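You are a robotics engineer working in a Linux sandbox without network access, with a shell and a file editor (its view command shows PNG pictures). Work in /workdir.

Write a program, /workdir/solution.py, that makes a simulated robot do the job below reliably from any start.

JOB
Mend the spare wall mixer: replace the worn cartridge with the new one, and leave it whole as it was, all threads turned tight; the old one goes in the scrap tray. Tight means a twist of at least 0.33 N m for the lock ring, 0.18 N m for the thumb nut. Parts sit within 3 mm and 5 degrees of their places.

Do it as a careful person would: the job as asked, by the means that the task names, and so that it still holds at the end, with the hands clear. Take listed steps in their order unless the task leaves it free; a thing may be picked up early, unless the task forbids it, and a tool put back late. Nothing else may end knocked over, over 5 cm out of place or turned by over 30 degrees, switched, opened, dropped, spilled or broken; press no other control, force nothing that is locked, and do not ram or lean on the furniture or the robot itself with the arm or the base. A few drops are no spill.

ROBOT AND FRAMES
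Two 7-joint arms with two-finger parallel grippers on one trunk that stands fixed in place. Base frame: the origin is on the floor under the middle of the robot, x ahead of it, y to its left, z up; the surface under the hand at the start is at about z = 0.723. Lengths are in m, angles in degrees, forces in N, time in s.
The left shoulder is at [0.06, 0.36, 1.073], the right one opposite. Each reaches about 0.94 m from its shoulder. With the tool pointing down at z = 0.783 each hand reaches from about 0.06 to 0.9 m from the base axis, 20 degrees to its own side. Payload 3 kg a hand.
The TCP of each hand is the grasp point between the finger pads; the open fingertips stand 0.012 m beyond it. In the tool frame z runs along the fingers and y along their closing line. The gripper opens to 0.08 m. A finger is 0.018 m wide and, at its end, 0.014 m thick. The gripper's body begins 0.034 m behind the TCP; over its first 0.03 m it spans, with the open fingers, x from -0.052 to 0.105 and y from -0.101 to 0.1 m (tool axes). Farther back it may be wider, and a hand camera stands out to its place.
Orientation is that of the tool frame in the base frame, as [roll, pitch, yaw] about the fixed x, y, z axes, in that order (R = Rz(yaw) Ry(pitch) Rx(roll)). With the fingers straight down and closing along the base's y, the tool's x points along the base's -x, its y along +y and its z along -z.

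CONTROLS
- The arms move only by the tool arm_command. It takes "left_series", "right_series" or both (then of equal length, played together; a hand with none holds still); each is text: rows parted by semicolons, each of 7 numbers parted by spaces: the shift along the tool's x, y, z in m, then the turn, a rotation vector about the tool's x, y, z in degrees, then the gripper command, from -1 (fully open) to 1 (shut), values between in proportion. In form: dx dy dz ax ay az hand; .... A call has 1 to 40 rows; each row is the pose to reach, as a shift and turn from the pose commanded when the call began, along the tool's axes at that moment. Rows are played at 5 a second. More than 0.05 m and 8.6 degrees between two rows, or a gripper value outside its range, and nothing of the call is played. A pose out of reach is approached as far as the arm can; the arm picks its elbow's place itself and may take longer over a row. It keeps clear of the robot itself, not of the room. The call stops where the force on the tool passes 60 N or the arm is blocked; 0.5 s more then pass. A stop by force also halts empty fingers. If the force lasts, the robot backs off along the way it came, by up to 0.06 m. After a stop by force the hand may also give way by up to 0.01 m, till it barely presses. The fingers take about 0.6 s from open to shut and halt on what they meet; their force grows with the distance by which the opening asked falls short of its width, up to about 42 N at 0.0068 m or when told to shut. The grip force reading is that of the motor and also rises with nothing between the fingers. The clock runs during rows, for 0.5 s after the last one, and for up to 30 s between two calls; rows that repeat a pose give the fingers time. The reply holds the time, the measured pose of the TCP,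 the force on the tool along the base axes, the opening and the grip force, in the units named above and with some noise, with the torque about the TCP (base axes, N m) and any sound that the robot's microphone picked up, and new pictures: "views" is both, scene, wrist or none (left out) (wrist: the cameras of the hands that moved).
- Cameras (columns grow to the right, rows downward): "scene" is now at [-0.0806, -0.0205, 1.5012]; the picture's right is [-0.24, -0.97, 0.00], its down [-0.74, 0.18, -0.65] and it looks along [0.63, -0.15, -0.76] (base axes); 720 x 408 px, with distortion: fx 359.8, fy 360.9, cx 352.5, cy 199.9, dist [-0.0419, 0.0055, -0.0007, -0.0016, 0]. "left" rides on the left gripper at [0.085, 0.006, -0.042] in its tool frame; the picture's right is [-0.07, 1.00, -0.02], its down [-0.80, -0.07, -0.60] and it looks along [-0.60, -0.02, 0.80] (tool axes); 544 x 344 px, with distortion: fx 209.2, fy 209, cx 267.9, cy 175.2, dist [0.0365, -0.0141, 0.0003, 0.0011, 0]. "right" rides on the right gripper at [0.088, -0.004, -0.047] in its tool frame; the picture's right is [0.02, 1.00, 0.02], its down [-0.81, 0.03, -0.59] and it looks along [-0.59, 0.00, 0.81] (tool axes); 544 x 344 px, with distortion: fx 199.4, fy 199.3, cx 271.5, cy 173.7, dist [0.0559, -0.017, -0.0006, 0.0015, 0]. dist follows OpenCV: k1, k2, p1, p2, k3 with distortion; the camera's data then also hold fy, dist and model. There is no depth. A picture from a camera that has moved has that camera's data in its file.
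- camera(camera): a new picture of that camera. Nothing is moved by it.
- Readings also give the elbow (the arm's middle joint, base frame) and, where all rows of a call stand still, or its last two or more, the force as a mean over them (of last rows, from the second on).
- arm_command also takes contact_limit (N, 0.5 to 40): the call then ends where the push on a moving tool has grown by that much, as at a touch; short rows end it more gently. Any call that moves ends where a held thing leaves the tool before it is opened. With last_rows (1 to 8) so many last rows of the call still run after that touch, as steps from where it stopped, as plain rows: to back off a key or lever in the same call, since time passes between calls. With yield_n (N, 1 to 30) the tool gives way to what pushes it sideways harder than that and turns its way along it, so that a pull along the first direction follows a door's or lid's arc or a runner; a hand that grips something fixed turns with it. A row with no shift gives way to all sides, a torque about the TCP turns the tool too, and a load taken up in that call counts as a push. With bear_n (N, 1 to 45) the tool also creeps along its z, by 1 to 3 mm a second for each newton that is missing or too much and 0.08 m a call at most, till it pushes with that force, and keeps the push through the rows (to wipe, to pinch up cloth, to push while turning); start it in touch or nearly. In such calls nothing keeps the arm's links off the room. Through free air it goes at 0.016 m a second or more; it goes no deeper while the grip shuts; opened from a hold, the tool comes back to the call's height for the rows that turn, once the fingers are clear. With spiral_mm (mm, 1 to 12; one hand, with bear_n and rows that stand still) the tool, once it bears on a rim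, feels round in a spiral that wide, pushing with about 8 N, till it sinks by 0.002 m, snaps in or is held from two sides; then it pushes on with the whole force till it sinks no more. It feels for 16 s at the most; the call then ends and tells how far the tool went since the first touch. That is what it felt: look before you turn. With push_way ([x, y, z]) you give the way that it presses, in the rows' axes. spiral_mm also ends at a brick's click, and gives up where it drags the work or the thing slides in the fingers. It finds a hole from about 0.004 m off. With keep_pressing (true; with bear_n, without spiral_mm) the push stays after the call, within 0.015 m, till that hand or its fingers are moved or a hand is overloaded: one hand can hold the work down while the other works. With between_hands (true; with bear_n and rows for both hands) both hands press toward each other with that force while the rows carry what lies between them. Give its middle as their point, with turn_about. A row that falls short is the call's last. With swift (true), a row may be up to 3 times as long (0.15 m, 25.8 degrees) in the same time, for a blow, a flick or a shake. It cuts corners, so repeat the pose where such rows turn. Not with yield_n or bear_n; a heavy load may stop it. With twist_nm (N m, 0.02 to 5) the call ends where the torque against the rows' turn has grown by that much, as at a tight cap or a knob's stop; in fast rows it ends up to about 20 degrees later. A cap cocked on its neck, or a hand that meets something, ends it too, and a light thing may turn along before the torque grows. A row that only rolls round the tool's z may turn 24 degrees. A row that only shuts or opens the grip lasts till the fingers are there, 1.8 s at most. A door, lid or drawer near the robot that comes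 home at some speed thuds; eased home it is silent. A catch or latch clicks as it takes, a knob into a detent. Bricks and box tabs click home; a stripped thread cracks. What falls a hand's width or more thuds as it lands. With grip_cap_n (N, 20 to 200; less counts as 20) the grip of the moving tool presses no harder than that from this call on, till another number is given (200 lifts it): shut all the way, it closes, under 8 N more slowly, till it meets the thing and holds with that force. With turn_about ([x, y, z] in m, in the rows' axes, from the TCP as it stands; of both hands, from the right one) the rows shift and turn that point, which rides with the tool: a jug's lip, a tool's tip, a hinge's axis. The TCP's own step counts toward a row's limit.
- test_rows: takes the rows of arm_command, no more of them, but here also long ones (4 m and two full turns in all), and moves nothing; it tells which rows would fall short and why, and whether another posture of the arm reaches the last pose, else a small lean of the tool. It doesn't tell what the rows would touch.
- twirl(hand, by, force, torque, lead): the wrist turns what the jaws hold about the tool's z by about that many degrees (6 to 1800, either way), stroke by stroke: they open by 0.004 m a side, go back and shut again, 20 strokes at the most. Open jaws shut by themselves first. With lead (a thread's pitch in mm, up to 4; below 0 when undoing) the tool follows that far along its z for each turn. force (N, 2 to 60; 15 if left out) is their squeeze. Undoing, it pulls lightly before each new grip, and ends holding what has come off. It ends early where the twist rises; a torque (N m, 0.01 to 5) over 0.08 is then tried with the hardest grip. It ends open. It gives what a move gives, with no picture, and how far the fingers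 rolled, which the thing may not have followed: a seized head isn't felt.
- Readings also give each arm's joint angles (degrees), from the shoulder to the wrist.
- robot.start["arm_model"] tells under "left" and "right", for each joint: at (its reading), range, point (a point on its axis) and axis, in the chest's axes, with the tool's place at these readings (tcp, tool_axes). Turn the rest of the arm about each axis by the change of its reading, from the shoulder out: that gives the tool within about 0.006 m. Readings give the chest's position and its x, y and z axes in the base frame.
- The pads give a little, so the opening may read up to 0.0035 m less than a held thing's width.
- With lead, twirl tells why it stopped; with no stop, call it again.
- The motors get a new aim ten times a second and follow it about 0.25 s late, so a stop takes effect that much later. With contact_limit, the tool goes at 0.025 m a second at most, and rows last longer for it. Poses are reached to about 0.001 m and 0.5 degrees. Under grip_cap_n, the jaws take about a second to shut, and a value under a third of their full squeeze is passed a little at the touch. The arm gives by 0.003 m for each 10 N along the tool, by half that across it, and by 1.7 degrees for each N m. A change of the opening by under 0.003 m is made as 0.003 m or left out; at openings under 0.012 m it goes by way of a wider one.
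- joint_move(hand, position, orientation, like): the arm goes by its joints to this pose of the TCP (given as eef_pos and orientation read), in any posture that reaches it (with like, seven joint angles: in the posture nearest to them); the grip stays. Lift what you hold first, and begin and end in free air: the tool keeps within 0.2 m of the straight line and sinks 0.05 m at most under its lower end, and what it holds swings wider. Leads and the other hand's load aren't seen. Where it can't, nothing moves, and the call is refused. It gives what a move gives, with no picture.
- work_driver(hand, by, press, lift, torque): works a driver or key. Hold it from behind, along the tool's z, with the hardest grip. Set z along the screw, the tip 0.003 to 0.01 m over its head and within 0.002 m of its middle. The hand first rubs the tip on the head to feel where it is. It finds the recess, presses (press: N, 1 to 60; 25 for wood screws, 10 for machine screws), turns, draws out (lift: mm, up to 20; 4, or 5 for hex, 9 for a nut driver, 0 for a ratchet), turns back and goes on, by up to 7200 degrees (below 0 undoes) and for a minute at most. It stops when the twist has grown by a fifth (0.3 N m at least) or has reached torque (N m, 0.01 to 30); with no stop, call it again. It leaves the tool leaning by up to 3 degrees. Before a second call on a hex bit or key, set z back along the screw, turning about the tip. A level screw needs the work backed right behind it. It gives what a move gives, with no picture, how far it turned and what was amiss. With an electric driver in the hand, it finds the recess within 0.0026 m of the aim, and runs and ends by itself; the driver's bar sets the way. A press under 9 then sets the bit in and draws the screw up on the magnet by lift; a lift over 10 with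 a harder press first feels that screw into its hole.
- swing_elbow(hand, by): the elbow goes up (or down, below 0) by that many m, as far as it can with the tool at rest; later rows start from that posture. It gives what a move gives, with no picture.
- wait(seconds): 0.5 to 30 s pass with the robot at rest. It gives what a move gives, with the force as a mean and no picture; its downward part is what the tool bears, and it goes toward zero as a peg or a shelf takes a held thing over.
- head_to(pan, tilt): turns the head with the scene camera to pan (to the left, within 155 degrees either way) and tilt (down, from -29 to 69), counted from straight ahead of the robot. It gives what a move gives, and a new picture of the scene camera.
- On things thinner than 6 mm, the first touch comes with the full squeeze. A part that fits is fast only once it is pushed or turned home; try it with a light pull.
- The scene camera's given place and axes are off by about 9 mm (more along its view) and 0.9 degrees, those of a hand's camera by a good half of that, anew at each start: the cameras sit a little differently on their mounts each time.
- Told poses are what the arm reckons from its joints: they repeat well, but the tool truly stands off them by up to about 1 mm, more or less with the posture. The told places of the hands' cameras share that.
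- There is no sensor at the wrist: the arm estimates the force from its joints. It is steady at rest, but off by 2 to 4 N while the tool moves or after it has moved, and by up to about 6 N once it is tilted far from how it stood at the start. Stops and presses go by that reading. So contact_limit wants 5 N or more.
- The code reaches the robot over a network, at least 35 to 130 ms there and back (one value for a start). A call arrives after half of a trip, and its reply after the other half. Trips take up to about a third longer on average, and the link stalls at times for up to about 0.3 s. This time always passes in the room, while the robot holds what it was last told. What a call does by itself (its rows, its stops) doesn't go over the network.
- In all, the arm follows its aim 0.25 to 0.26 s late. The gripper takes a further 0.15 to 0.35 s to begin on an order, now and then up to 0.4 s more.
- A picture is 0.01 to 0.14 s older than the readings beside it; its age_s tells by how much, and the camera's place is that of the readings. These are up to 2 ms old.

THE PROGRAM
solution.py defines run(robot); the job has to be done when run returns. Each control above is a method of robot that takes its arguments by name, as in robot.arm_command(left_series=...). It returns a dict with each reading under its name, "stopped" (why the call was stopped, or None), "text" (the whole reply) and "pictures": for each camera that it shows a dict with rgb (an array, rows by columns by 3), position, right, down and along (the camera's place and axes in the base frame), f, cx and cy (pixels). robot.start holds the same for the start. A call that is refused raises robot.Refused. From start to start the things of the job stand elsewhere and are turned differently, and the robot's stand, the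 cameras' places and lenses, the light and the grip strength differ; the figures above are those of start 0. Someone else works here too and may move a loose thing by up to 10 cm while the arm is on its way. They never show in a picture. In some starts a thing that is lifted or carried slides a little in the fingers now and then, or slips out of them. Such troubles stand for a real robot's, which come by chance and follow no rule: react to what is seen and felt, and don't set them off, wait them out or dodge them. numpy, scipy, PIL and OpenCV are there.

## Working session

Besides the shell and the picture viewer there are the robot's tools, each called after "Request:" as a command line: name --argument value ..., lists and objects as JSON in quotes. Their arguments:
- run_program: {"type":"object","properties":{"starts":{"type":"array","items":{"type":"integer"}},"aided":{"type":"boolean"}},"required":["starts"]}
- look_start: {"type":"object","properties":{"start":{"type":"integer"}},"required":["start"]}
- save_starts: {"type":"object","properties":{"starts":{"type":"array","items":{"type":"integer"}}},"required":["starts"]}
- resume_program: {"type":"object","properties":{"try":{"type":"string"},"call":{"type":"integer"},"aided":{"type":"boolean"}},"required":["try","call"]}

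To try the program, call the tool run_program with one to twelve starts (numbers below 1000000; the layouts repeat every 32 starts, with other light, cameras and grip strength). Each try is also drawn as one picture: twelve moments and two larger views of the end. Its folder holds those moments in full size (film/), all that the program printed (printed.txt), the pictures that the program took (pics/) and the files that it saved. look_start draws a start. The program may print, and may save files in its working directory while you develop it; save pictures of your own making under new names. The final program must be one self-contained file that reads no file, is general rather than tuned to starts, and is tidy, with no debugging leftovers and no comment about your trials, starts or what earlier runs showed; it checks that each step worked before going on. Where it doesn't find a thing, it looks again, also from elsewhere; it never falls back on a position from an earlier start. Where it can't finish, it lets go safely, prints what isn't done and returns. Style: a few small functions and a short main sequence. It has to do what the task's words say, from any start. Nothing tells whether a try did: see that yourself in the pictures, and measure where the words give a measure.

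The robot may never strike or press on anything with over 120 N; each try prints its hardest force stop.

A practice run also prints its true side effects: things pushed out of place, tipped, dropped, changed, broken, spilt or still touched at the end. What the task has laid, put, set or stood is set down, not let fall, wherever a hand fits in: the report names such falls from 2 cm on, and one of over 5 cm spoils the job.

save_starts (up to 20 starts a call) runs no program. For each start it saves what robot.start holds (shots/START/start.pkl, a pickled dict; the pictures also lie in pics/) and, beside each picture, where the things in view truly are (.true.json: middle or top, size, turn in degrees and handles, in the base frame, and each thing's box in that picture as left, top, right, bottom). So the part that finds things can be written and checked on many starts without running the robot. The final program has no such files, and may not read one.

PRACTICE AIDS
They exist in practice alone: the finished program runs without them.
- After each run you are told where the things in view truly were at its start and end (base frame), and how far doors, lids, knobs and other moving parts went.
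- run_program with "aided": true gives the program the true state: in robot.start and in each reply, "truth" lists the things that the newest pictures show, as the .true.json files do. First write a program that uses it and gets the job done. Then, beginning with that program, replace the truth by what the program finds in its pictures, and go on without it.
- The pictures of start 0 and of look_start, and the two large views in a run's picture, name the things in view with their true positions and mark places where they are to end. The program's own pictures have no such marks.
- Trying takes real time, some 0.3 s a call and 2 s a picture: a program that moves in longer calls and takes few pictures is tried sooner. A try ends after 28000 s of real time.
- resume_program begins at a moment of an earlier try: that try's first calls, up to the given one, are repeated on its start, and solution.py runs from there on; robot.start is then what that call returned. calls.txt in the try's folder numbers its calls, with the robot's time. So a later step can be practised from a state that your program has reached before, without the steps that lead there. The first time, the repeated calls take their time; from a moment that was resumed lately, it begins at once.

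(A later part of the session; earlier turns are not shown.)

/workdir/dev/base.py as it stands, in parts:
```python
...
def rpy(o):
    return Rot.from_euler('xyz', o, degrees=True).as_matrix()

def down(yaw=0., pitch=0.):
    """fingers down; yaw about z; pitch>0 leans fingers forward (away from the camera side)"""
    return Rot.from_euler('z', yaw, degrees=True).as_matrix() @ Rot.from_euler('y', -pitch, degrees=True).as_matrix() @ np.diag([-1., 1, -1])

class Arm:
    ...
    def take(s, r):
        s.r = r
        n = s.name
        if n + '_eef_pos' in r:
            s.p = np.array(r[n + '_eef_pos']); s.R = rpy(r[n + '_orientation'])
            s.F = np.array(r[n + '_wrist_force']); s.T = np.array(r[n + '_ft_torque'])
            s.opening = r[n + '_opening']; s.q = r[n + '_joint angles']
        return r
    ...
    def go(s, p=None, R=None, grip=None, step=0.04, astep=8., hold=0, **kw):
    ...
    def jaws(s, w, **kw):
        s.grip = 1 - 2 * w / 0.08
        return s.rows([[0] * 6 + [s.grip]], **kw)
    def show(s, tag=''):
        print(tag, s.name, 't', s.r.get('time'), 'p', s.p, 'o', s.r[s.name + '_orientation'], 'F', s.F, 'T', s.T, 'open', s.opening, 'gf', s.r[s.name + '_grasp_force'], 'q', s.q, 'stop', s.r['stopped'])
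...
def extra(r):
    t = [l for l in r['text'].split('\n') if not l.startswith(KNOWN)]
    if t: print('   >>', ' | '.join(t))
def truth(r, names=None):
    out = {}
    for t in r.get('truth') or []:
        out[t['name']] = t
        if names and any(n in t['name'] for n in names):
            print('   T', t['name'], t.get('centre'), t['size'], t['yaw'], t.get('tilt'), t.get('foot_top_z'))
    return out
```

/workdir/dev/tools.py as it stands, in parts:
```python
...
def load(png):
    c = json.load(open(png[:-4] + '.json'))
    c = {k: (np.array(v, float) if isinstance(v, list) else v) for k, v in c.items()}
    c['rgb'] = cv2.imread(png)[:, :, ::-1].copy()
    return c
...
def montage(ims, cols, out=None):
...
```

Request:
resume_program --try "004_start0" --call 6 --aided true

```text
start 0: the program ran to its end; ended at 124 s after 5 calls; force stops 0; side effects: mx nut is still touched; picture: runs/005_start0/film.png
truly, at the start (base frame, m): new cartridge middle [0.553, -0.01, 0.76], turned -176.0 degrees; cover sleeve middle [0.647, 0.049, 0.81], turned -96.0 degrees; mixer lever middle [0.612, 0.053, 0.837], turned -96.0 degrees; thumb nut middle [0.647, 0.049, 0.857], turned 34.0 degrees; scrap top [0.615, -0.297, 0.727], turned -96.0 degrees; scrap tray middle [0.615, -0.297, 0.737], turned -96.0 degrees
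truly, at the end (base frame, m): new cartridge middle [0.553, -0.01, 0.76], turned -176.0 degrees; cover sleeve middle [0.647, 0.049, 0.81], turned -96.0 degrees; mixer lever middle [0.612, 0.053, 0.837], turned -96.0 degrees; thumb nut middle [0.647, 0.05, 0.896], turned -43.0 degrees; worn cartridge middle [0.645, 0.049, 0.822], turned -96.0 degrees; scrap top [0.615, -0.297, 0.727], turned -96.0 degrees; leaflet middle [0.955, 0.09, 0.849], turned -110.0 degrees; scrap tray middle [0.615, -0.297, 0.737], turned -96.0 degrees
 left t 104.0 p [0.6469 0.0495 0.8654] o [-179.5, 0.0, -85.3] F [ 0.6  1.3 -0.9] T [-0.03 -0.02  0.11] open 0.0349 gf 0.0 q [40.7, 35.3, -14.2, 100.9, 11.2, 44.8, 115.8] stop None
   >> fingers rolled: -360.0 | strokes: 3
   T thumb nut [0.647, 0.049, 0.86] [0.024, 0.024, 0.017] 136.0 0 [0.851, 0.869]
   T thumb nut [0.647, 0.049, 0.86] [0.024, 0.024, 0.017] 136.0 0 [0.851, 0.869]
 left t 121.5 p [0.647  0.0494 0.8707] o [-179.7, 0.0, -85.1] F [-1.3 -0.1 -1.8] T [ 0.02 -0.18  0.08] open 0.022 gf 26.3 q [40.6, 34.7, -14.1, 100.8, 11.0, 45.5, 116.0] stop it has come off its thread and is still held
   >> fingers rolled: -180.0 | strokes: 2 | stopped: it has come off its thread and is still held
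   T thumb nut [0.647, 0.049, 0.866] [0.024, 0.024, 0.017] -43.0 1 [0.857, 0.875]
   T thumb nut [0.647, 0.049, 0.866] [0.024, 0.024, 0.017] -43.0 1 [0.857, 0.875]
 left t 123.5 p [0.6468 0.0496 0.9011] o [-179.7, -0.1, -85.1] F [ 1.2  1.5 -1.2] T [-0.02  0.22  0.03] open 0.0223 gf 21.7 q [41.0, 31.8, -14.7, 100.7, 10.1, 48.5, 116.6] stop None
   T mixer lever [0.612, 0.053, 0.837] [0.026, 0.094, 0.02] -96.0 1 [0.827, 0.848]
   T thumb nut [0.647, 0.05, 0.896] [0.024, 0.024, 0.017] -43.0 1 [0.887, 0.905]
   T worn cartridge [0.645, 0.049, 0.822] [0.025, 0.028, 0.074] -96.0 0 [0.785, 0.858]
```

```bash
cd /workdir && cat > dev/e2.py <<'EOF'
ALL=['nut','worn','lever','sleeve','ring','new']
def park(L,xy,z,R,w):
    L.go([L.p[0],L.p[1],0.93],step=0.02)
    L.go([*xy,0.93],R)
    r=L.go([*xy,z+0.012],R,views='wrist')
    r=L.go([*xy,z-0.005],R,step=0.002,contact_limit=5); L.show('down');
    r=L.jaws(w); 
    r=L.go([*xy,z+0.04],R,views='wrist'); truth(r,ALL)
    L.go([*xy,0.93],R)
def run(robot):
    L, Rr = Arm(robot,'left'), Arm(robot,'right')
    ax=np.array([0.647,0.0494]); R=down(-6)
    park(L,[0.48,0.30],0.723+0.014,R,0.05)
    r=L.go([*ax,0.90],R,views='wrist')
    L.go([*ax,0.86],R,views='wrist')
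    L.go([*ax,0.842],R,step=0.01); L.show()
    r=L.jaws(0,grip_cap_n=200,views='wrist'); L.show(); extra(r)
    r=L.go(L.p+[0,0,0.04],contact_limit=25,views='wrist'); L.show('lever up'); extra(r); truth(r,ALL)
    park(L,[0.50,0.22],0.723+0.015,R,0.05)
    L.jaws(0.08)
    r=L.go([*ax,0.90],R,views='wrist')
    L.go([*ax,0.85],R,views='wrist')
    L.go([*ax,0.828],R,step=0.01,contact_limit=8); L.show()
    r=L.jaws(0,views='wrist'); L.show(); extra(r)
    r=L.go(L.p+[0,0,0.07],contact_limit=25,views='wrist'); L.show('sleeve up'); extra(r); truth(r,ALL)
EOF
cat dev/base.py dev/e2.py > solution.py
cat > dev/sheet.py <<'EOF'
import sys
from tools import *
# usage: sheet.py run first last [cols] [scale] [crop x0 y0 x1 y1]
run=glob.glob(f'/workdir/runs/{sys.argv[1]}*')[0]
fs=sorted(f for f in glob.glob(run+'/pics/*.png') if 'scene' not in f)
sel=sys.argv[2]
if ',' in sel or ':' not in sel: idx=[int(x) for x in sel.split(',') if x]
else: idx=list(range(len(fs)))[slice(*[int(x) if x else None for x in sel.split(':')])]
cols=int(sys.argv[3]) if len(sys.argv)>3 else 3
sc=float(sys.argv[4]) if len(sys.argv)>4 else 1
ims=[]
for k in idx:
    f=fs[k]
    im=cv2.imread(f)[::-1,::-1,::-1]
    if len(sys.argv)>5:
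        x0,y0,x1,y1=map(int,sys.argv[5:9]); im=im[y0:y1,x0:x1]
    im=cv2.resize(im,None,fx=sc,fy=sc,interpolation=cv2.INTER_CUBIC if sc>=1 else cv2.INTER_AREA)
    im=(255*(im/255.)**0.75).astype(np.uint8)
    cv2.putText(im,f'{k}:'+f.split('/')[-1][:-4],(3,14),0,0.5,(255,255,0),1)
    ims.append(im)
print(len(fs)); montage(ims,cols,'/workdir/dev/m1.png')
EOF
```

```text
(no output)
```

Request:
resume_program --try "005_start0" --call 11 --aided true

```text
start 0: the program ran to its end; ended at 166 s after 25 calls; force stops 0; side effects: mx cover is still touched; picture: runs/006_start0/film.png
truly, at the start (base frame, m): new cartridge middle [0.553, -0.01, 0.76], turned -176.0 degrees; cover sleeve middle [0.647, 0.049, 0.81], turned -96.0 degrees; mixer lever middle [0.612, 0.053, 0.837], turned -96.0 degrees; thumb nut middle [0.647, 0.049, 0.857], turned 34.0 degrees; scrap top [0.615, -0.297, 0.727], turned -96.0 degrees; scrap tray middle [0.615, -0.297, 0.737], turned -96.0 degrees
truly, at the end (base frame, m): new cartridge middle [0.553, -0.01, 0.76], turned -176.0 degrees; cover sleeve middle [0.646, 0.05, 0.88], turned -96.0 degrees; mixer lever middle [0.466, 0.223, 0.734], turned -96.0 degrees; lock ring middle [0.647, 0.049, 0.81], turned 109.0 degrees; thumb nut middle [0.479, 0.301, 0.732], turned -141.0 degrees; worn cartridge middle [0.645, 0.05, 0.822], turned -96.0 degrees; scrap top [0.615, -0.297, 0.727], turned -96.0 degrees; leaflet middle [0.955, 0.09, 0.849], turned -110.0 degrees; scrap tray middle [0.615, -0.297, 0.737], turned -96.0 degrees
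 T thumb nut [0.479, 0.301, 0.732] [0.024, 0.024, 0.017] -141.0 0 [0.723, 0.741]
 left t 139.5 p [0.6466 0.0499 0.8425] o [179.7, 0.2, 174.0] F [ 0.5  0.8 -0.1] T [-0.11  0.    0.01] open 0.05 gf 0.1 q [33.5, 36.9, -6.2, 100.8, 5.0, 42.5, 18.9] stop None
 left t 141.0 p [0.6466 0.05   0.8423] o [179.8, 0.2, 174.0] F [ 0.5  0.4 -0.2] T [-0.11  0.02 -0.01] open 0.0259 gf 42.1 q [33.5, 36.9, -6.2, 100.8, 5.0, 42.4, 18.8] stop None
lever up left t 143.2 p [0.6465 0.0498 0.8822] o [179.7, -0.2, 174.0] F [ 0.3  1.8 -2. ] T [-0.19  0.07 -0.09] open 0.0259 gf 42.1 q [33.6, 33.1, -6.4, 100.5, 4.5, 47.0, 19.2] stop None
   T new cartridge [0.553, -0.01, 0.76] [0.025, 0.028, 0.074] -176.0 0 [0.723, 0.797]
   T cover sleeve [0.647, 0.049, 0.81] [0.05, 0.05, 0.032] -96.0 0 [0.794, 0.826]
   T mixer lever [0.612, 0.053, 0.878] [0.026, 0.094, 0.02] -96.0 1 [0.867, 0.888]
down left t 150.2 p [0.5003 0.2199 0.7391] o [-179.9, 0.1, 173.9] F [-0.4  0.  -0.5] T [-0.04  0.01  0.09] open 0.0259 gf 42.4 q [24.7, 29.2, -4.6, 140.6, 13.1, 10.3, 1.7] stop stopped in row 8 (left hand): the force on the tool changed by as much as was asked; the commanded pose now lies on the row's line, as far along as the tool got
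   T new cartridge [0.553, -0.01, 0.76] [0.025, 0.028, 0.074] -176.0 0 [0.723, 0.797]
   T cover sleeve [0.647, 0.049, 0.81] [0.05, 0.05, 0.032] -96.0 0 [0.794, 0.826]
   T mixer lever [0.466, 0.223, 0.734] [0.026, 0.094, 0.02] -96.0 0 [0.723, 0.744]
   T thumb nut [0.479, 0.301, 0.732] [0.024, 0.024, 0.017] -141.0 0 [0.723, 0.741]
 left t 160.8 p [0.648  0.0501 0.8283] o [-179.9, 0.0, 174.0] F [-0.6  1.3 -0.5] T [-0.12  0.01  0.15] open 0.0799 gf 0.1 q [34.4, 38.7, -7.3, 100.2, 7.0, 41.4, 17.5] stop None
 left t 162.9 p [0.6479 0.05   0.8284] o [-179.9, 0.0, 173.9] F [-0.3  1.4 -0.6] T [-0.15  0.    0.15] open 0.0497 gf 41.6 q [34.4, 38.7, -7.2, 100.2, 7.0, 41.4, 17.4] stop None
sleeve up left t 166.4 p [0.6472 0.0501 0.8979] o [-179.9, 0.0, 173.9] F [-0.4  0.4 -0.5] T [ 0.04 -0.05  0.13] open 0.0497 gf 41.8 q [34.8, 31.6, -7.8, 100.5, 5.7, 48.2, 18.2] stop None
   T new cartridge [0.553, -0.01, 0.76] [0.025, 0.028, 0.074] -176.0 0 [0.723, 0.797]
   T cover sleeve [0.646, 0.05, 0.88] [0.05, 0.05, 0.032] -96.0 0 [0.864, 0.896]
   T mixer lever [0.466, 0.223, 0.734] [0.026, 0.094, 0.02] -96.0 0 [0.723, 0.744]
   T lock ring [0.647, 0.049, 0.81] [0.042, 0.042, 0.026] 109.0 0 [0.797, 0.823]
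   T worn cartridge [0.645, 0.05, 0.822] [0.025, 0.028, 0.074] -96.0 1 [0.785, 0.859]
```

```bash
cd /workdir && tail -2 runs/006_start0/calls.txt; cd dev; python3 sheet.py 006 2: 4 1.3 120 0 420 260; cd ..; python3 - <<'EOF'
s=open('dev/e2.py').read()
s=s[:s.index('def run')]+'''def run(robot):
    L, Rr = Arm(robot,'left'), Arm(robot,'right')
    ax=np.array([0.647,0.0494]); R=down(-6)
    park(L,[0.56,0.33],0.723+0.034,R,0.08)
    r=L.go([*ax,0.90],R,views='wrist')
    L.go([*ax,0.86],R,views='wrist')
    L.go([*ax,0.825],R,step=0.01,contact_limit=6,views='wrist'); L.show()
    r=L.jaws(0,views='wrist'); L.show(); extra(r)
    for k in range(8):
        r=L.take(robot.twirl(hand='left',by=-360,force=40,torque=1.0,lead=-1.5)); L.show(); extra(r); 
        r=robot.camera(camera='left'); truth(r,['ring'])
        if L.opening<0.044: break
    r=L.go(L.p+[0,0,0.07],contact_limit=8,views='wrist'); L.show(); extra(r); truth(r,ALL)
'''
open('dev/e2.py','w').write(s)
EOF
cat dev/base.py dev/e2.py > solution.py
```

```text
35 162.9 s arm_command
36 166.4 s arm_command
13
```

View /workdir/dev/m1.png

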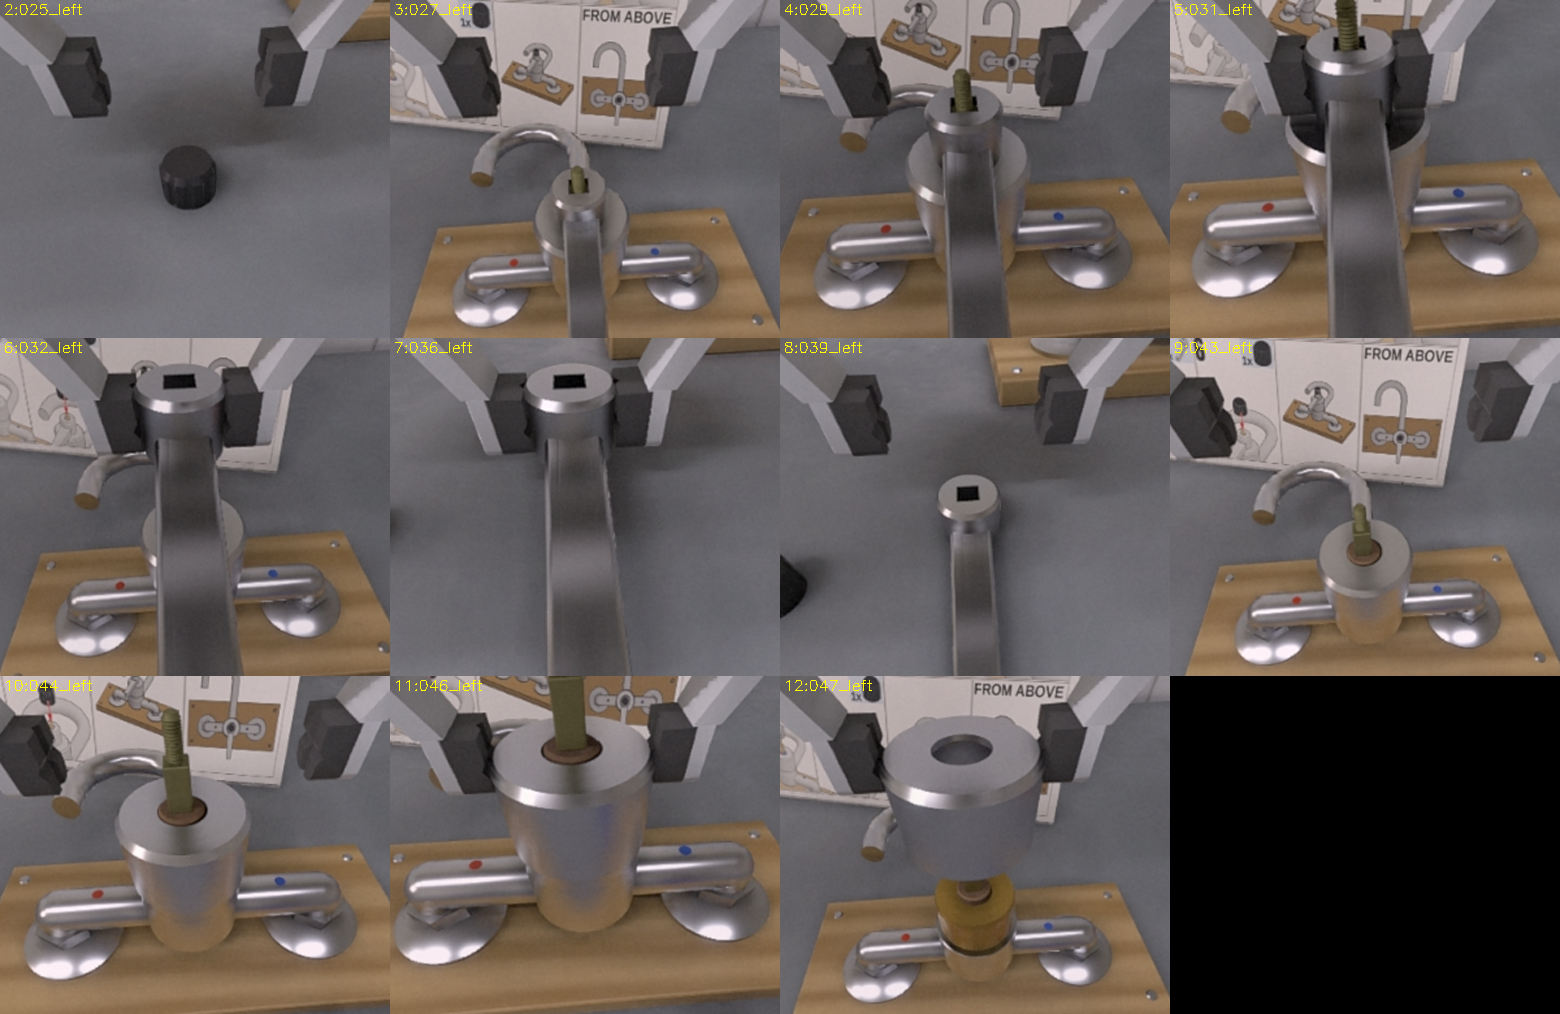

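Request:
resume_program --try "006_start0" --call 36 --aided true

```text
start 0: the program ran to its end; ended at 339 s after 20 calls; force stops 0; side effects: mx ring is still touched; picture: runs/007_start0/film.png
truly, at the start (base frame, m): new cartridge middle [0.553, -0.01, 0.76], turned -176.0 degrees; cover sleeve middle [0.647, 0.049, 0.81], turned -96.0 degrees; mixer lever middle [0.612, 0.053, 0.837], turned -96.0 degrees; thumb nut middle [0.647, 0.049, 0.857], turned 34.0 degrees; scrap top [0.615, -0.297, 0.727], turned -96.0 degrees; scrap tray middle [0.615, -0.297, 0.737], turned -96.0 degrees
truly, at the end (base frame, m): new cartridge middle [0.553, -0.01, 0.76], turned -176.0 degrees; cover sleeve middle [0.559, 0.33, 0.74], turned -96.0 degrees; mixer lever middle [0.466, 0.223, 0.734], turned -96.0 degrees; lock ring middle [0.647, 0.049, 0.89], turned 162.0 degrees; thumb nut middle [0.479, 0.301, 0.732], turned -141.0 degrees; worn cartridge middle [0.645, 0.049, 0.822], turned -96.0 degrees; scrap top [0.615, -0.297, 0.727], turned -96.0 degrees; leaflet middle [0.955, 0.09, 0.849], turned -110.0 degrees; scrap tray middle [0.615, -0.297, 0.737], turned -96.0 degrees
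T cover sleeve [0.559, 0.33, 0.74] [0.05, 0.05, 0.032] -96.0 0 [0.724, 0.756]
   T mixer lever [0.466, 0.223, 0.734] [0.026, 0.094, 0.02] -96.0 0 [0.723, 0.744]
   T thumb nut [0.479, 0.301, 0.732] [0.024, 0.024, 0.017] -141.0 0 [0.723, 0.741]
 left t 181.6 p [0.6468 0.05   0.8251] o [-179.9, 0.0, 174.3] F [ 0.2  0.9 -0.3] T [-0.08 -0.02  0.26] open 0.0796 gf 0.0 q [34.5, 38.9, -7.2, 100.4, 7.1, 41.1, 17.8] stop None
 left t 183.6 p [0.6467 0.0495 0.8248] o [-180.0, -0.4, 174.1] F [-0.4 -2.2 -0.4] T [0.   0.07 0.14] open 0.0418 gf 40.8 q [34.4, 39.1, -7.1, 100.0, 7.1, 41.6, 17.6] stop None
 left t 218.4 p [0.6471 0.0495 0.827 ] o [-179.7, -0.3, 174.7] F [ 0.6  0.2 -1.7] T [-0.03  0.1   0.06] open 0.0634 gf 0.0 q [29.7, 38.6, -2.1, 100.1, 2.5, 41.4, 20.9] stop None
   >> fingers rolled: -360.0 | strokes: 4
   T lock ring [0.647, 0.049, 0.812] [0.042, 0.042, 0.026] 112.0 0 [0.799, 0.825]
 left t 253.7 p [0.6473 0.0495 0.8291] o [-178.8, 0.0, 175.1] F [-0.4  0.5 -1.3] T [-0.13  0.03  0.1 ] open 0.0634 gf 0.1 q [26.6, 38.2, 1.2, 100.8, 0.5, 40.6, 22.2] stop None
   >> fingers rolled: -360.0 | strokes: 4
   T lock ring [0.647, 0.049, 0.814] [0.042, 0.042, 0.026] 114.0 0 [0.801, 0.827]
 left t 299.6 p [0.647  0.0492 0.8303] o [-179.7, 0.3, 128.5] F [0.  0.3 0.9] T [ 0.    0.02 -0.01] open 0.0634 gf 0.0 q [17.8, 38.8, 11.1, 100.3, -9.8, 41.7, -17.8] stop None
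   >> fingers rolled: -360.0 | strokes: 5
   T lock ring [0.647, 0.049, 0.814] [0.042, 0.042, 0.026] 37.0 0 [0.801, 0.827]
 left t 335.5 p [0.6473 0.0501 0.836 ] o [-179.8, -0.8, -82.7] F [ 0.6  0.6 -0.6] T [-0.1   0.18  0.03] open 0.0418 gf 40.5 q [45.4, 39.3, -19.4, 100.5, 18.9, 42.8, 113.5] stop it has come off its thread and is still held
   >> fingers rolled: -330.0 | strokes: 5 | stopped: it has come off its thread and is still held
   T lock ring [0.647, 0.049, 0.819] [0.042, 0.042, 0.026] 162.0 1 [0.806, 0.833]
 left t 339.1 p [0.6469 0.0498 0.9065] o [-179.8, -0.8, -82.6] F [-1.3  0.7 -2.5] T [-0.06 -0.13  0.05] open 0.0418 gf 40.3 q [46.9, 32.3, -21.6, 100.6, 15.8, 49.4, 115.4] stop None
   T new cartridge [0.553, -0.01, 0.76] [0.025, 0.028, 0.074] -176.0 0 [0.723, 0.797]
   T cover sleeve [0.559, 0.33, 0.74] [0.05, 0.05, 0.032] -96.0 0 [0.724, 0.756]
   T mixer lever [0.466, 0.223, 0.734] [0.026, 0.094, 0.02] -96.0 0 [0.723, 0.744]
   T lock ring [0.647, 0.049, 0.89] [0.042, 0.042, 0.026] 162.0 1 [0.876, 0.903]
   T worn cartridge [0.645, 0.049, 0.822] [0.025, 0.028, 0.074] -96.0 0 [0.785, 0.859]
```

```bash
cd /workdir && tail -1 runs/007_start0/calls.txt; python3 - <<'EOF'
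s=open('dev/e2.py').read()
s=s[:s.index('def run')]+'''def run(robot):
    L, Rr = Arm(robot,'left'), Arm(robot,'right')
    ax=np.array([0.647,0.0494]); R=down(-6)
    park(L,[0.45,0.40],0.723+0.030,R,0.07)
    r=L.go([*ax,0.90],R,views='wrist')
    L.go([*ax,0.86],R,views='wrist')
    L.go([*ax,0.84],down(50),views='wrist')
    L.go([*ax,0.84],down(-60),views='wrist')
    L.go([*ax,0.84],R,views='wrist')
    L.go([*ax,0.822],R,step=0.01,contact_limit=6,views='wrist'); L.show()
    r=L.jaws(0,views='wrist'); L.show(); extra(r)
    r=L.go(L.p+[0,0,0.04],contact_limit=30,views='wrist'); L.show(); extra(r); truth(r,ALL)
    park(L,[0.45,0.10],0.723+0.037,R,0.06)
    for z in (0.86,0.83): L.go([*ax,z],R,grip=-1,views='wrist')
    L.go([*ax,0.83],down(50),views='wrist')
    L.go([*ax,0.86],R)
    L.go([ax[0]+0.05,ax[1],0.85],down(-6,-15),views='wrist')
    L.go([*ax,0.93],R)
'''
open('dev/e2.py','w').write(s)
EOF
cat dev/base.py dev/e2.py > solution.py
```

```text
56 339.1 s arm_command
```

Request:
resume_program --try "007_start0" --call 56 --aided true

```text
start 0: the program ran to its end; ended at 388 s after 28 calls; force stops 0; side effects: none; picture: runs/008_start0/film.png
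truly, at the start (base frame, m): new cartridge middle [0.553, -0.01, 0.76], turned -176.0 degrees; cover sleeve middle [0.647, 0.049, 0.81], turned -96.0 degrees; mixer lever middle [0.612, 0.053, 0.837], turned -96.0 degrees; thumb nut middle [0.647, 0.049, 0.857], turned 34.0 degrees; scrap top [0.615, -0.297, 0.727], turned -96.0 degrees; scrap tray middle [0.615, -0.297, 0.737], turned -96.0 degrees
truly, at the end (base frame, m): new cartridge middle [0.553, -0.01, 0.76], turned -176.0 degrees; cover sleeve middle [0.559, 0.33, 0.74], turned -96.0 degrees; mixer lever middle [0.466, 0.223, 0.734], turned -96.0 degrees; lock ring middle [0.449, 0.4, 0.736], turned 58.0 degrees; thumb nut middle [0.479, 0.301, 0.732], turned -141.0 degrees; worn cartridge middle [0.447, 0.101, 0.76], turned -95.0 degrees; scrap top [0.615, -0.297, 0.727], turned -96.0 degrees; leaflet middle [0.955, 0.09, 0.849], turned -110.0 degrees; scrap tray middle [0.615, -0.297, 0.737], turned -96.0 degrees
1] o [-179.9, -0.1, 173.8] F [-0.3 -1.1 -0.5] T [0.12 0.05 0.04] open 0.0418 gf 40.1 q [15.9, 23.1, -13.0, 151.4, 40.5, 8.0, -42.5] stop stopped in row 8 (left hand): the force on the tool changed by as much as was asked; the commanded pose now lies on the row's line, as far along as the tool got
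   T new cartridge [0.553, -0.01, 0.76] [0.025, 0.028, 0.074] -176.0 0 [0.723, 0.797]
   T cover sleeve [0.559, 0.33, 0.74] [0.05, 0.05, 0.032] -96.0 0 [0.724, 0.756]
   T mixer lever [0.466, 0.223, 0.734] [0.026, 0.094, 0.02] -96.0 0 [0.723, 0.744]
   T lock ring [0.449, 0.4, 0.736] [0.042, 0.042, 0.026] 58.0 0 [0.723, 0.749]
   T thumb nut [0.479, 0.301, 0.732] [0.024, 0.024, 0.017] -141.0 0 [0.723, 0.741]
   T worn cartridge [0.645, 0.049, 0.822] [0.025, 0.028, 0.074] -96.0 0 [0.785, 0.859]
 left t 363.6 p [0.648  0.049  0.8246] o [179.9, -0.2, 173.7] F [ 2.4 -0.3  3.5] T [-0.02  0.17  0.17] open 0.0695 gf 0.1 q [46.2, 41.3, -20.4, 99.2, 19.6, 43.2, 9.7] stop None
 left t 365.5 p [0.6481 0.0491 0.8246] o [-180.0, 0.0, 173.7] F [1.8 0.  4.2] T [0.01 0.16 0.17] open 0.0234 gf 42.4 q [46.2, 41.2, -20.4, 99.4, 19.7, 42.9, 9.6] stop None
 left t 367.7 p [0.6471 0.0488 0.8626] o [-180.0, -0.1, 173.7] F [-0.6  0.8 -0.5] T [ 0.04  0.   -0.07] open 0.0234 gf 41.8 q [47.0, 37.1, -21.5, 100.0, 17.8, 46.3, 10.8] stop None
   T new cartridge [0.553, -0.01, 0.76] [0.025, 0.028, 0.074] -176.0 0 [0.723, 0.797]
   T cover sleeve [0.559, 0.33, 0.74] [0.05, 0.05, 0.032] -96.0 0 [0.724, 0.756]
   T mixer lever [0.466, 0.223, 0.734] [0.026, 0.094, 0.02] -96.0 0 [0.723, 0.744]
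   T thumb nut [0.479, 0.301, 0.732] [0.024, 0.024, 0.017] -141.0 0 [0.723, 0.741]
   T worn cartridge [0.644, 0.049, 0.86] [0.025, 0.028, 0.074] -96.0 0 [0.823, 0.897]
down left t 374.5 p [0.4499 0.1003 0.7631] o [-180.0, -0.1, 174.2] F [0.5 0.3 0.8] T [0.05 0.09 0.06] open 0.0234 gf 41.8 q [52.1, 26.5, -14.2, 140.0, 24.3, 15.6, 10.0] stop stopped in row 7 (left hand): the force on the tool changed by as much as was asked; the commanded pose now lies on the row's line, as far along as the tool got
   T new cartridge [0.553, -0.01, 0.76] [0.025, 0.028, 0.074] -176.0 0 [0.723, 0.797]
   T cover sleeve [0.559, 0.33, 0.74] [0.05, 0.05, 0.032] -96.0 0 [0.724, 0.756]
   T mixer lever [0.466, 0.223, 0.734] [0.026, 0.094, 0.02] -96.0 0 [0.723, 0.744]
   T thumb nut [0.479, 0.301, 0.732] [0.024, 0.024, 0.017] -141.0 0 [0.723, 0.741]
   T worn cartridge [0.447, 0.101, 0.76] [0.025, 0.028, 0.074] -95.0 0 [0.723, 0.797]
```

```bash
cd /workdir/dev; python3 sheet.py 008 2,4,5,6,8,9,10,12,13,14,15,16 4 1.4 130 0 410 230
```

```text
17
```

View /workdir/dev/m1.png

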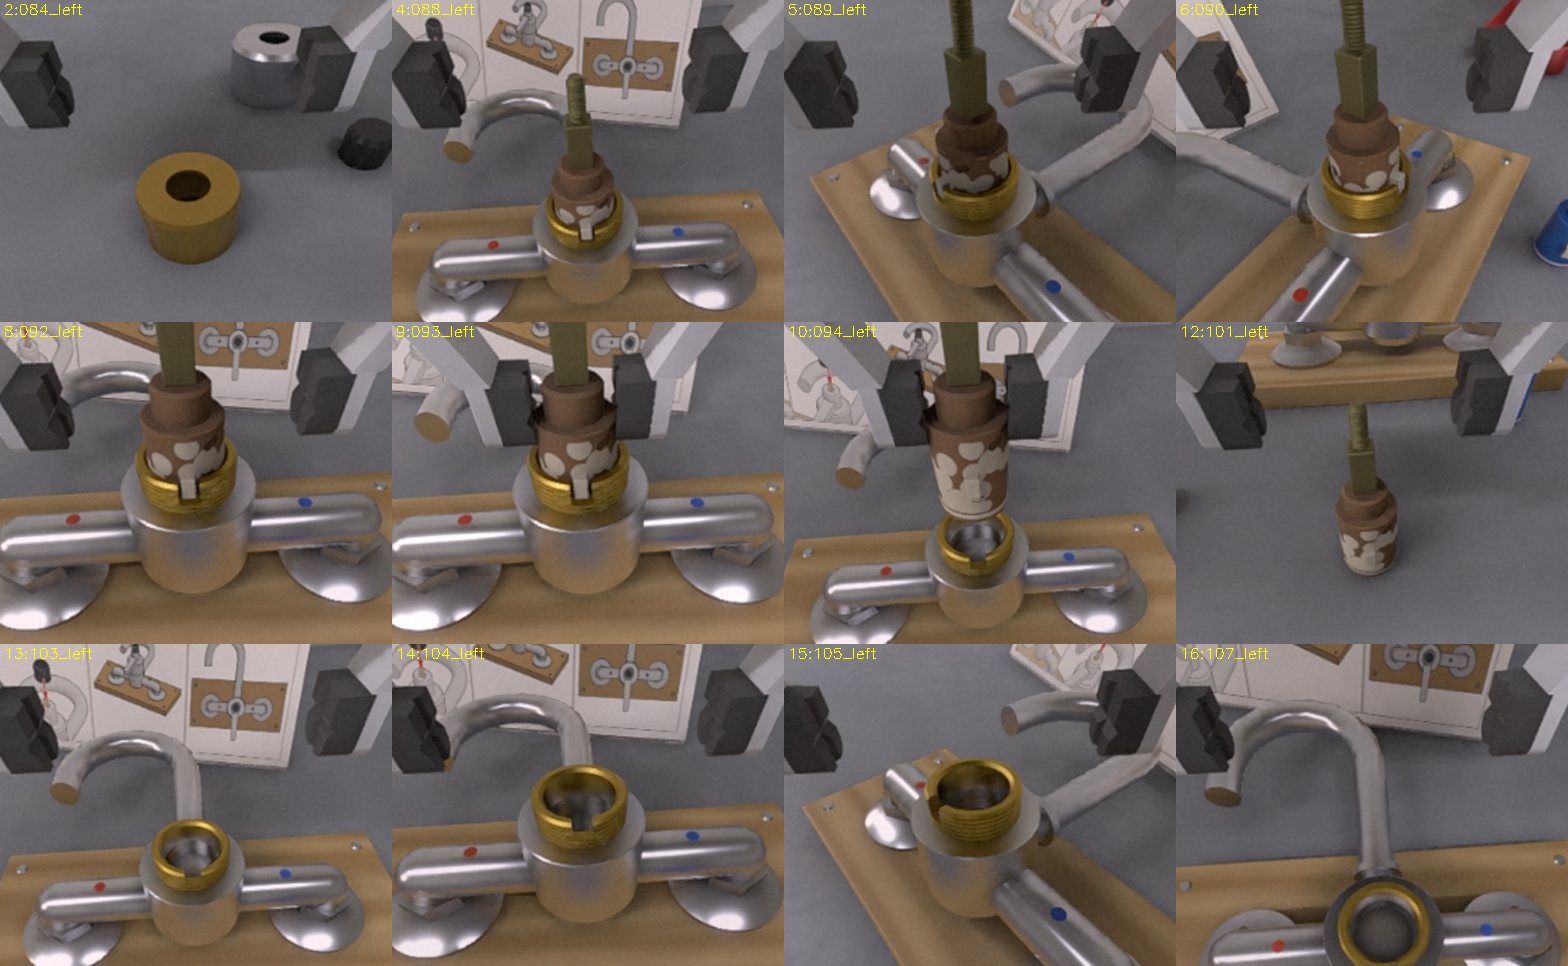

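```bash
cd /workdir/dev; python3 -c "
from tools import *
a=load('../runs/003_start0/pics/007_left.png')['rgb'][::-1,::-1]
ims=[cv2.resize(a[150:300,110:440],None,fx=4.5,fy=4.5,interpolation=cv2.INTER_NEAREST)]
montage(ims,1,'m1.png')
ims=[cv2.resize(load(f'../shots/{s}/pics/000_{h}.png')['rgb'][::-1,::-1],None,fx=.5,fy=.5,interpolation=cv2.INTER_AREA) for s in range(1,32,2) for h in ('left','right')]
montage(ims[:30],6,'m2.png')
for s in range(0,32,3):
    st=pickle.load(open(f'../shots/{s}/start.pkl','rb'))
    from base import rpy
    for h in ('left','right'):
        c=st['pictures'][h]; R=rpy(st[h+'_orientation'])
        print(s,h,R.T@(c['position']-st[h+'_eef_pos']),R.T@c['along'],R.T@c['right'],c['f'],c['rgb'].shape, st['pictures']['scene']['f'])
"
```

```text
0 left [ 0.0857  0.0061 -0.0427] [-0.5962 -0.0239  0.8025] [-0.0696  0.9973 -0.022 ] 209.2 (344, 544, 3) 359.8
0 right [ 0.0882 -0.0039 -0.046 ] [-0.5884  0.0014  0.8085] [0.0244 0.9996 0.0161] 199.4 (344, 544, 3) 359.8
3 left [ 0.0863  0.0051 -0.0482] [-0.5198 -0.0464  0.853 ] [-0.0151  0.9988  0.0451] 218.1 (344, 544, 3) 289.7
3 right [ 0.0883 -0.0037 -0.0454] [-0.5334 -0.043   0.8448] [-0.0655  0.9979  0.0094] 233.1 (344, 544, 3) 289.7
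6 left [ 0.0938  0.0029 -0.0479] [-0.5083  0.0639  0.8588] [ 0.063   0.9974 -0.037 ] 232.9 (344, 544, 3) 326.6
6 right [ 0.0843 -0.0037 -0.0418] [-0.5358  0.0239  0.8439] [-0.0247  0.9988 -0.0439] 211.3 (344, 544, 3) 326.6
9 left [ 0.0918 -0.0012 -0.047 ] [-0.5225 -0.018   0.8524] [-0.0425  0.9991 -0.0049] 216.0 (344, 544, 3) 334.0
9 right [ 0.0899 -0.0029 -0.0457] [-0.525 -0.012  0.851] [-0.0359  0.9993 -0.0081] 212.5 (344, 544, 3) 334.0
12 left [ 0.0913 -0.0037 -0.0431] [-0.6234  0.0333  0.7812] [-0.0443  0.996  -0.0779] 207.3 (344, 544, 3) 291.9
12 right [ 0.0915 -0.0027 -0.0436] [-0.4969  0.0069  0.8678] [-0.0599  0.9973 -0.0423] 195.9 (344, 544, 3) 291.9
15 left [ 0.0837  0.0002 -0.0446] [-0.556  -0.0287  0.8307] [0.003  0.9993 0.0366] 201.5 (344, 544, 3) 367.5
15 right [ 0.0879  0.0063 -0.0422] [-0.5341  0.0245  0.845 ] [ 0.0231  0.9997 -0.0143] 240.2 (344, 544, 3) 367.5
18 left [ 0.0854 -0.0056 -0.0429] [-0.5224 -0.0667  0.8501] [0.0296 0.9949 0.0964] 179.9 (344, 544, 3) 366.4
18 right [ 0.088   0.0051 -0.048 ] [-0.6048 -0.0715  0.7932] [-0.1134  0.9935  0.003 ] 250.0 (344, 544, 3) 366.4
21 left [ 0.0856 -0.0044 -0.0454] [-0.4974  0.031   0.867 ] [ 0.0044  0.9995 -0.0332] 194.9 (344, 544, 3) 340.6
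21 right [ 0.0894 -0.0054 -0.0472] [-0.5092 -0.0655  0.8581] [0.0243 0.9956 0.0904] 221.7 (344, 544, 3) 340.6
24 left [ 0.0911 -0.0047 -0.0484] [-0.5014  0.0169  0.8651] [-0.0817  0.9944 -0.0668] 212.9 (344, 544, 3) 325.4
24 right [ 0.0889 -0.0052 -0.0466] [-0.5588  0.0064  0.8293] [0.042  0.9989 0.0205] 238.0 (344, 544, 3) 325.4
27 left [ 0.0922 -0.0034 -0.0487] [-0.6308 -0.0111  0.7758] [0.0049 0.9998 0.0182] 210.5 (344, 544, 3) 288.6
27 right [ 0.0875  0.0053 -0.0435] [-0.5891 -0.0273  0.8076] [-0.0421  0.9991  0.0029] 228.7 (344, 544, 3) 288.6
30 left [ 0.0894  0.0014 -0.0443] [-0.581  -0.0264  0.8134] [0.027  0.9983 0.0517] 223.7 (344, 544, 3) 352.6
30 right [ 0.0883 -0.0002 -0.0436] [-0.5282  0.0258  0.8487] [-0.022   0.9988 -0.0439] 238.9 (344, 544, 3) 352.6
```

View /workdir/dev/m1.png

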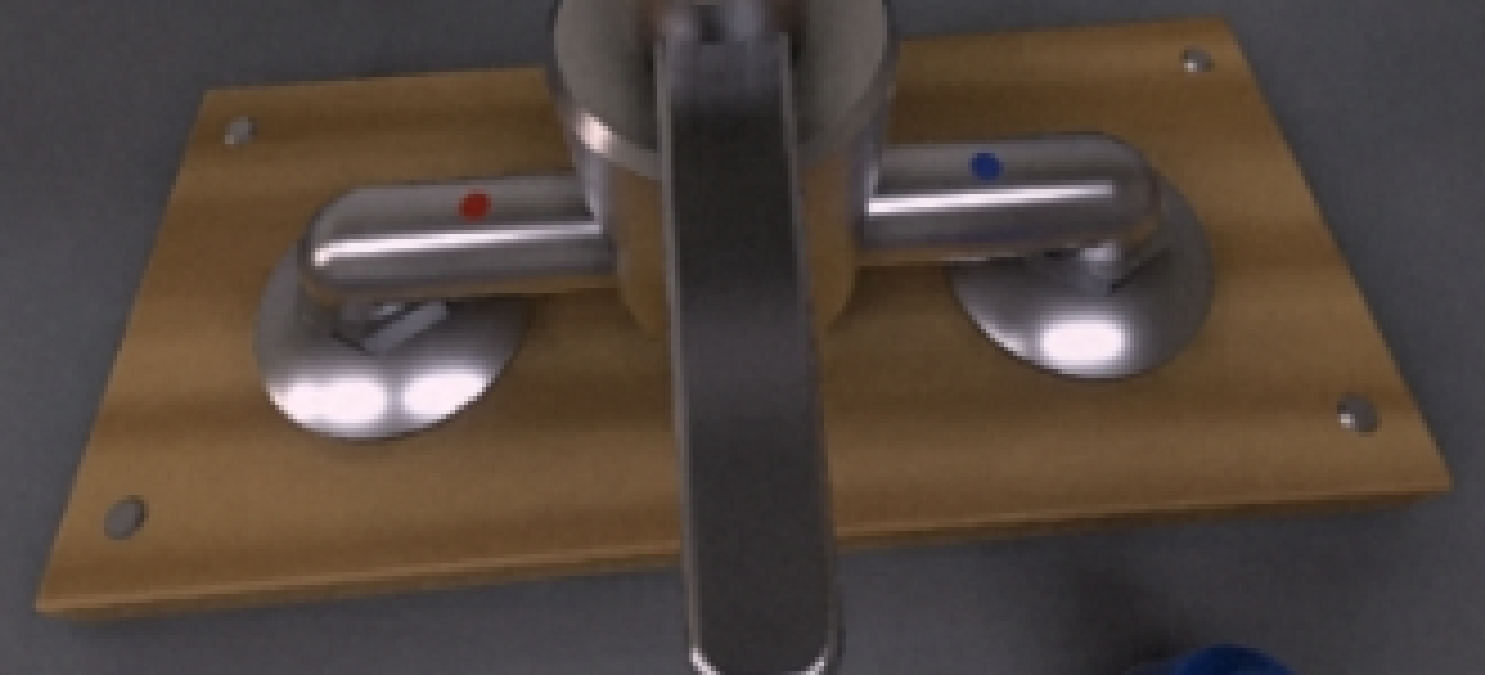

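View /workdir/dev/m2.png

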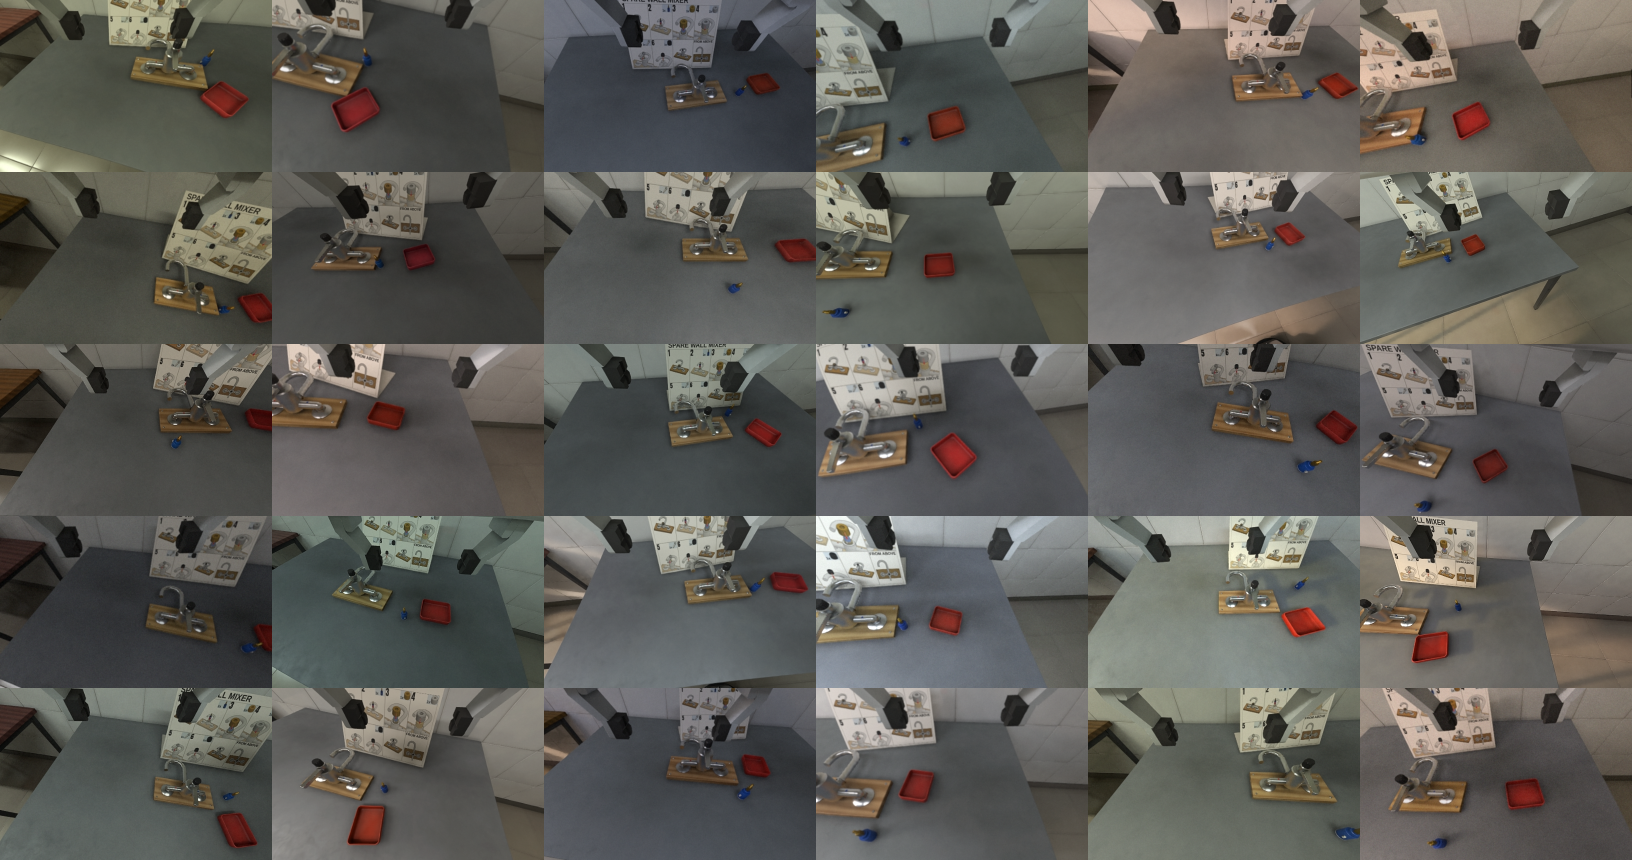

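```bash
cd /workdir && tail -1 runs/008_start0/calls.txt; python3 - <<'EOF'
s=open('dev/e2.py').read()
s=s[:s.index('def run')]+'''def run(robot):
    L, Rr = Arm(robot,'left'), Arm(robot,'right')
    ax=np.array([0.647,0.0494]); R=down(-6)
    c=np.array([0.553,-0.0117]); Rc=down(-86)
    L.go([*c,0.93],Rc,grip=0)
    L.go([*c,0.83],Rc,views='wrist')
    L.go([*c,0.7785],Rc,step=0.02,views='wrist'); L.go([*c,0.7785],Rc)
    r=L.jaws(0,views='wrist'); L.show(); extra(r)
    r=L.go([*c,0.90],Rc,step=0.02,views='wrist'); truth(r,['new'])
    r=L.go([*ax,0.90],R)
    r=L.go([*ax,0.866],R); r=L.go([*ax,0.866],R,views='wrist'); truth(r,['new']); L.show()
    r=L.go([*ax,0.835],R,step=0.002,contact_limit=6,views='wrist'); truth(r,['new']); L.show()
    r=L.go([*ax,0.842],R); L.show()
    for d in ([0.003,0,0],[-0.003,0,0],[0,0.003,0],[0,-0.003,0]):
        r=L.go(np.array([*ax,0.842])+d,R,step=0.0005,contact_limit=6,views='wrist'); L.show(str(d)); truth(r,['new'])
        L.go([*ax,0.842],R)
    for a in (8,-8):
        r=L.go([*ax,0.842],down(-6+a),astep=0.5,twist_nm=0.15,views='wrist'); L.show(str(a)); truth(r,['new'])
        L.go([*ax,0.842],R)
    r=L.go([*ax,0.835],R,step=0.002,contact_limit=6); L.show()
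    L.jaws(0.04)
    r=L.go([*ax,0.93],R,views='wrist'); truth(r,['new'])
    g=np.array([0.449,0.400])
    L.go([*g,0.93],R,grip=-0.7); L.go([*g,0.78],R); L.go([*g,0.7535],R,step=0.01);L.go([*g,0.7535],R)
    r=L.jaws(0,views='wrist'); L.show(); 
    L.go([*g,0.93],R); L.go([*ax,0.93],R); L.go([*ax,0.895],R); r=L.go([*ax,0.895],R,views='wrist'); truth(r,['ring']); L.show()
    r=L.go([*ax,0.82],R,step=0.002,contact_limit=6,views='wrist'); truth(r,['ring','new']); L.show()
    for k in range(5):
        r=L.take(robot.twirl(hand='left',by=720,force=40,torque=0.5,lead=1.5)); L.show(); extra(r); st=r['stopped']
        r=robot.camera(camera='left'); truth(r,['ring'])
        if st: break
'''
open('dev/e2.py','w').write(s)
EOF
cat dev/base.py dev/e2.py > solution.py
```

```text
84 387.8 s arm_command
```

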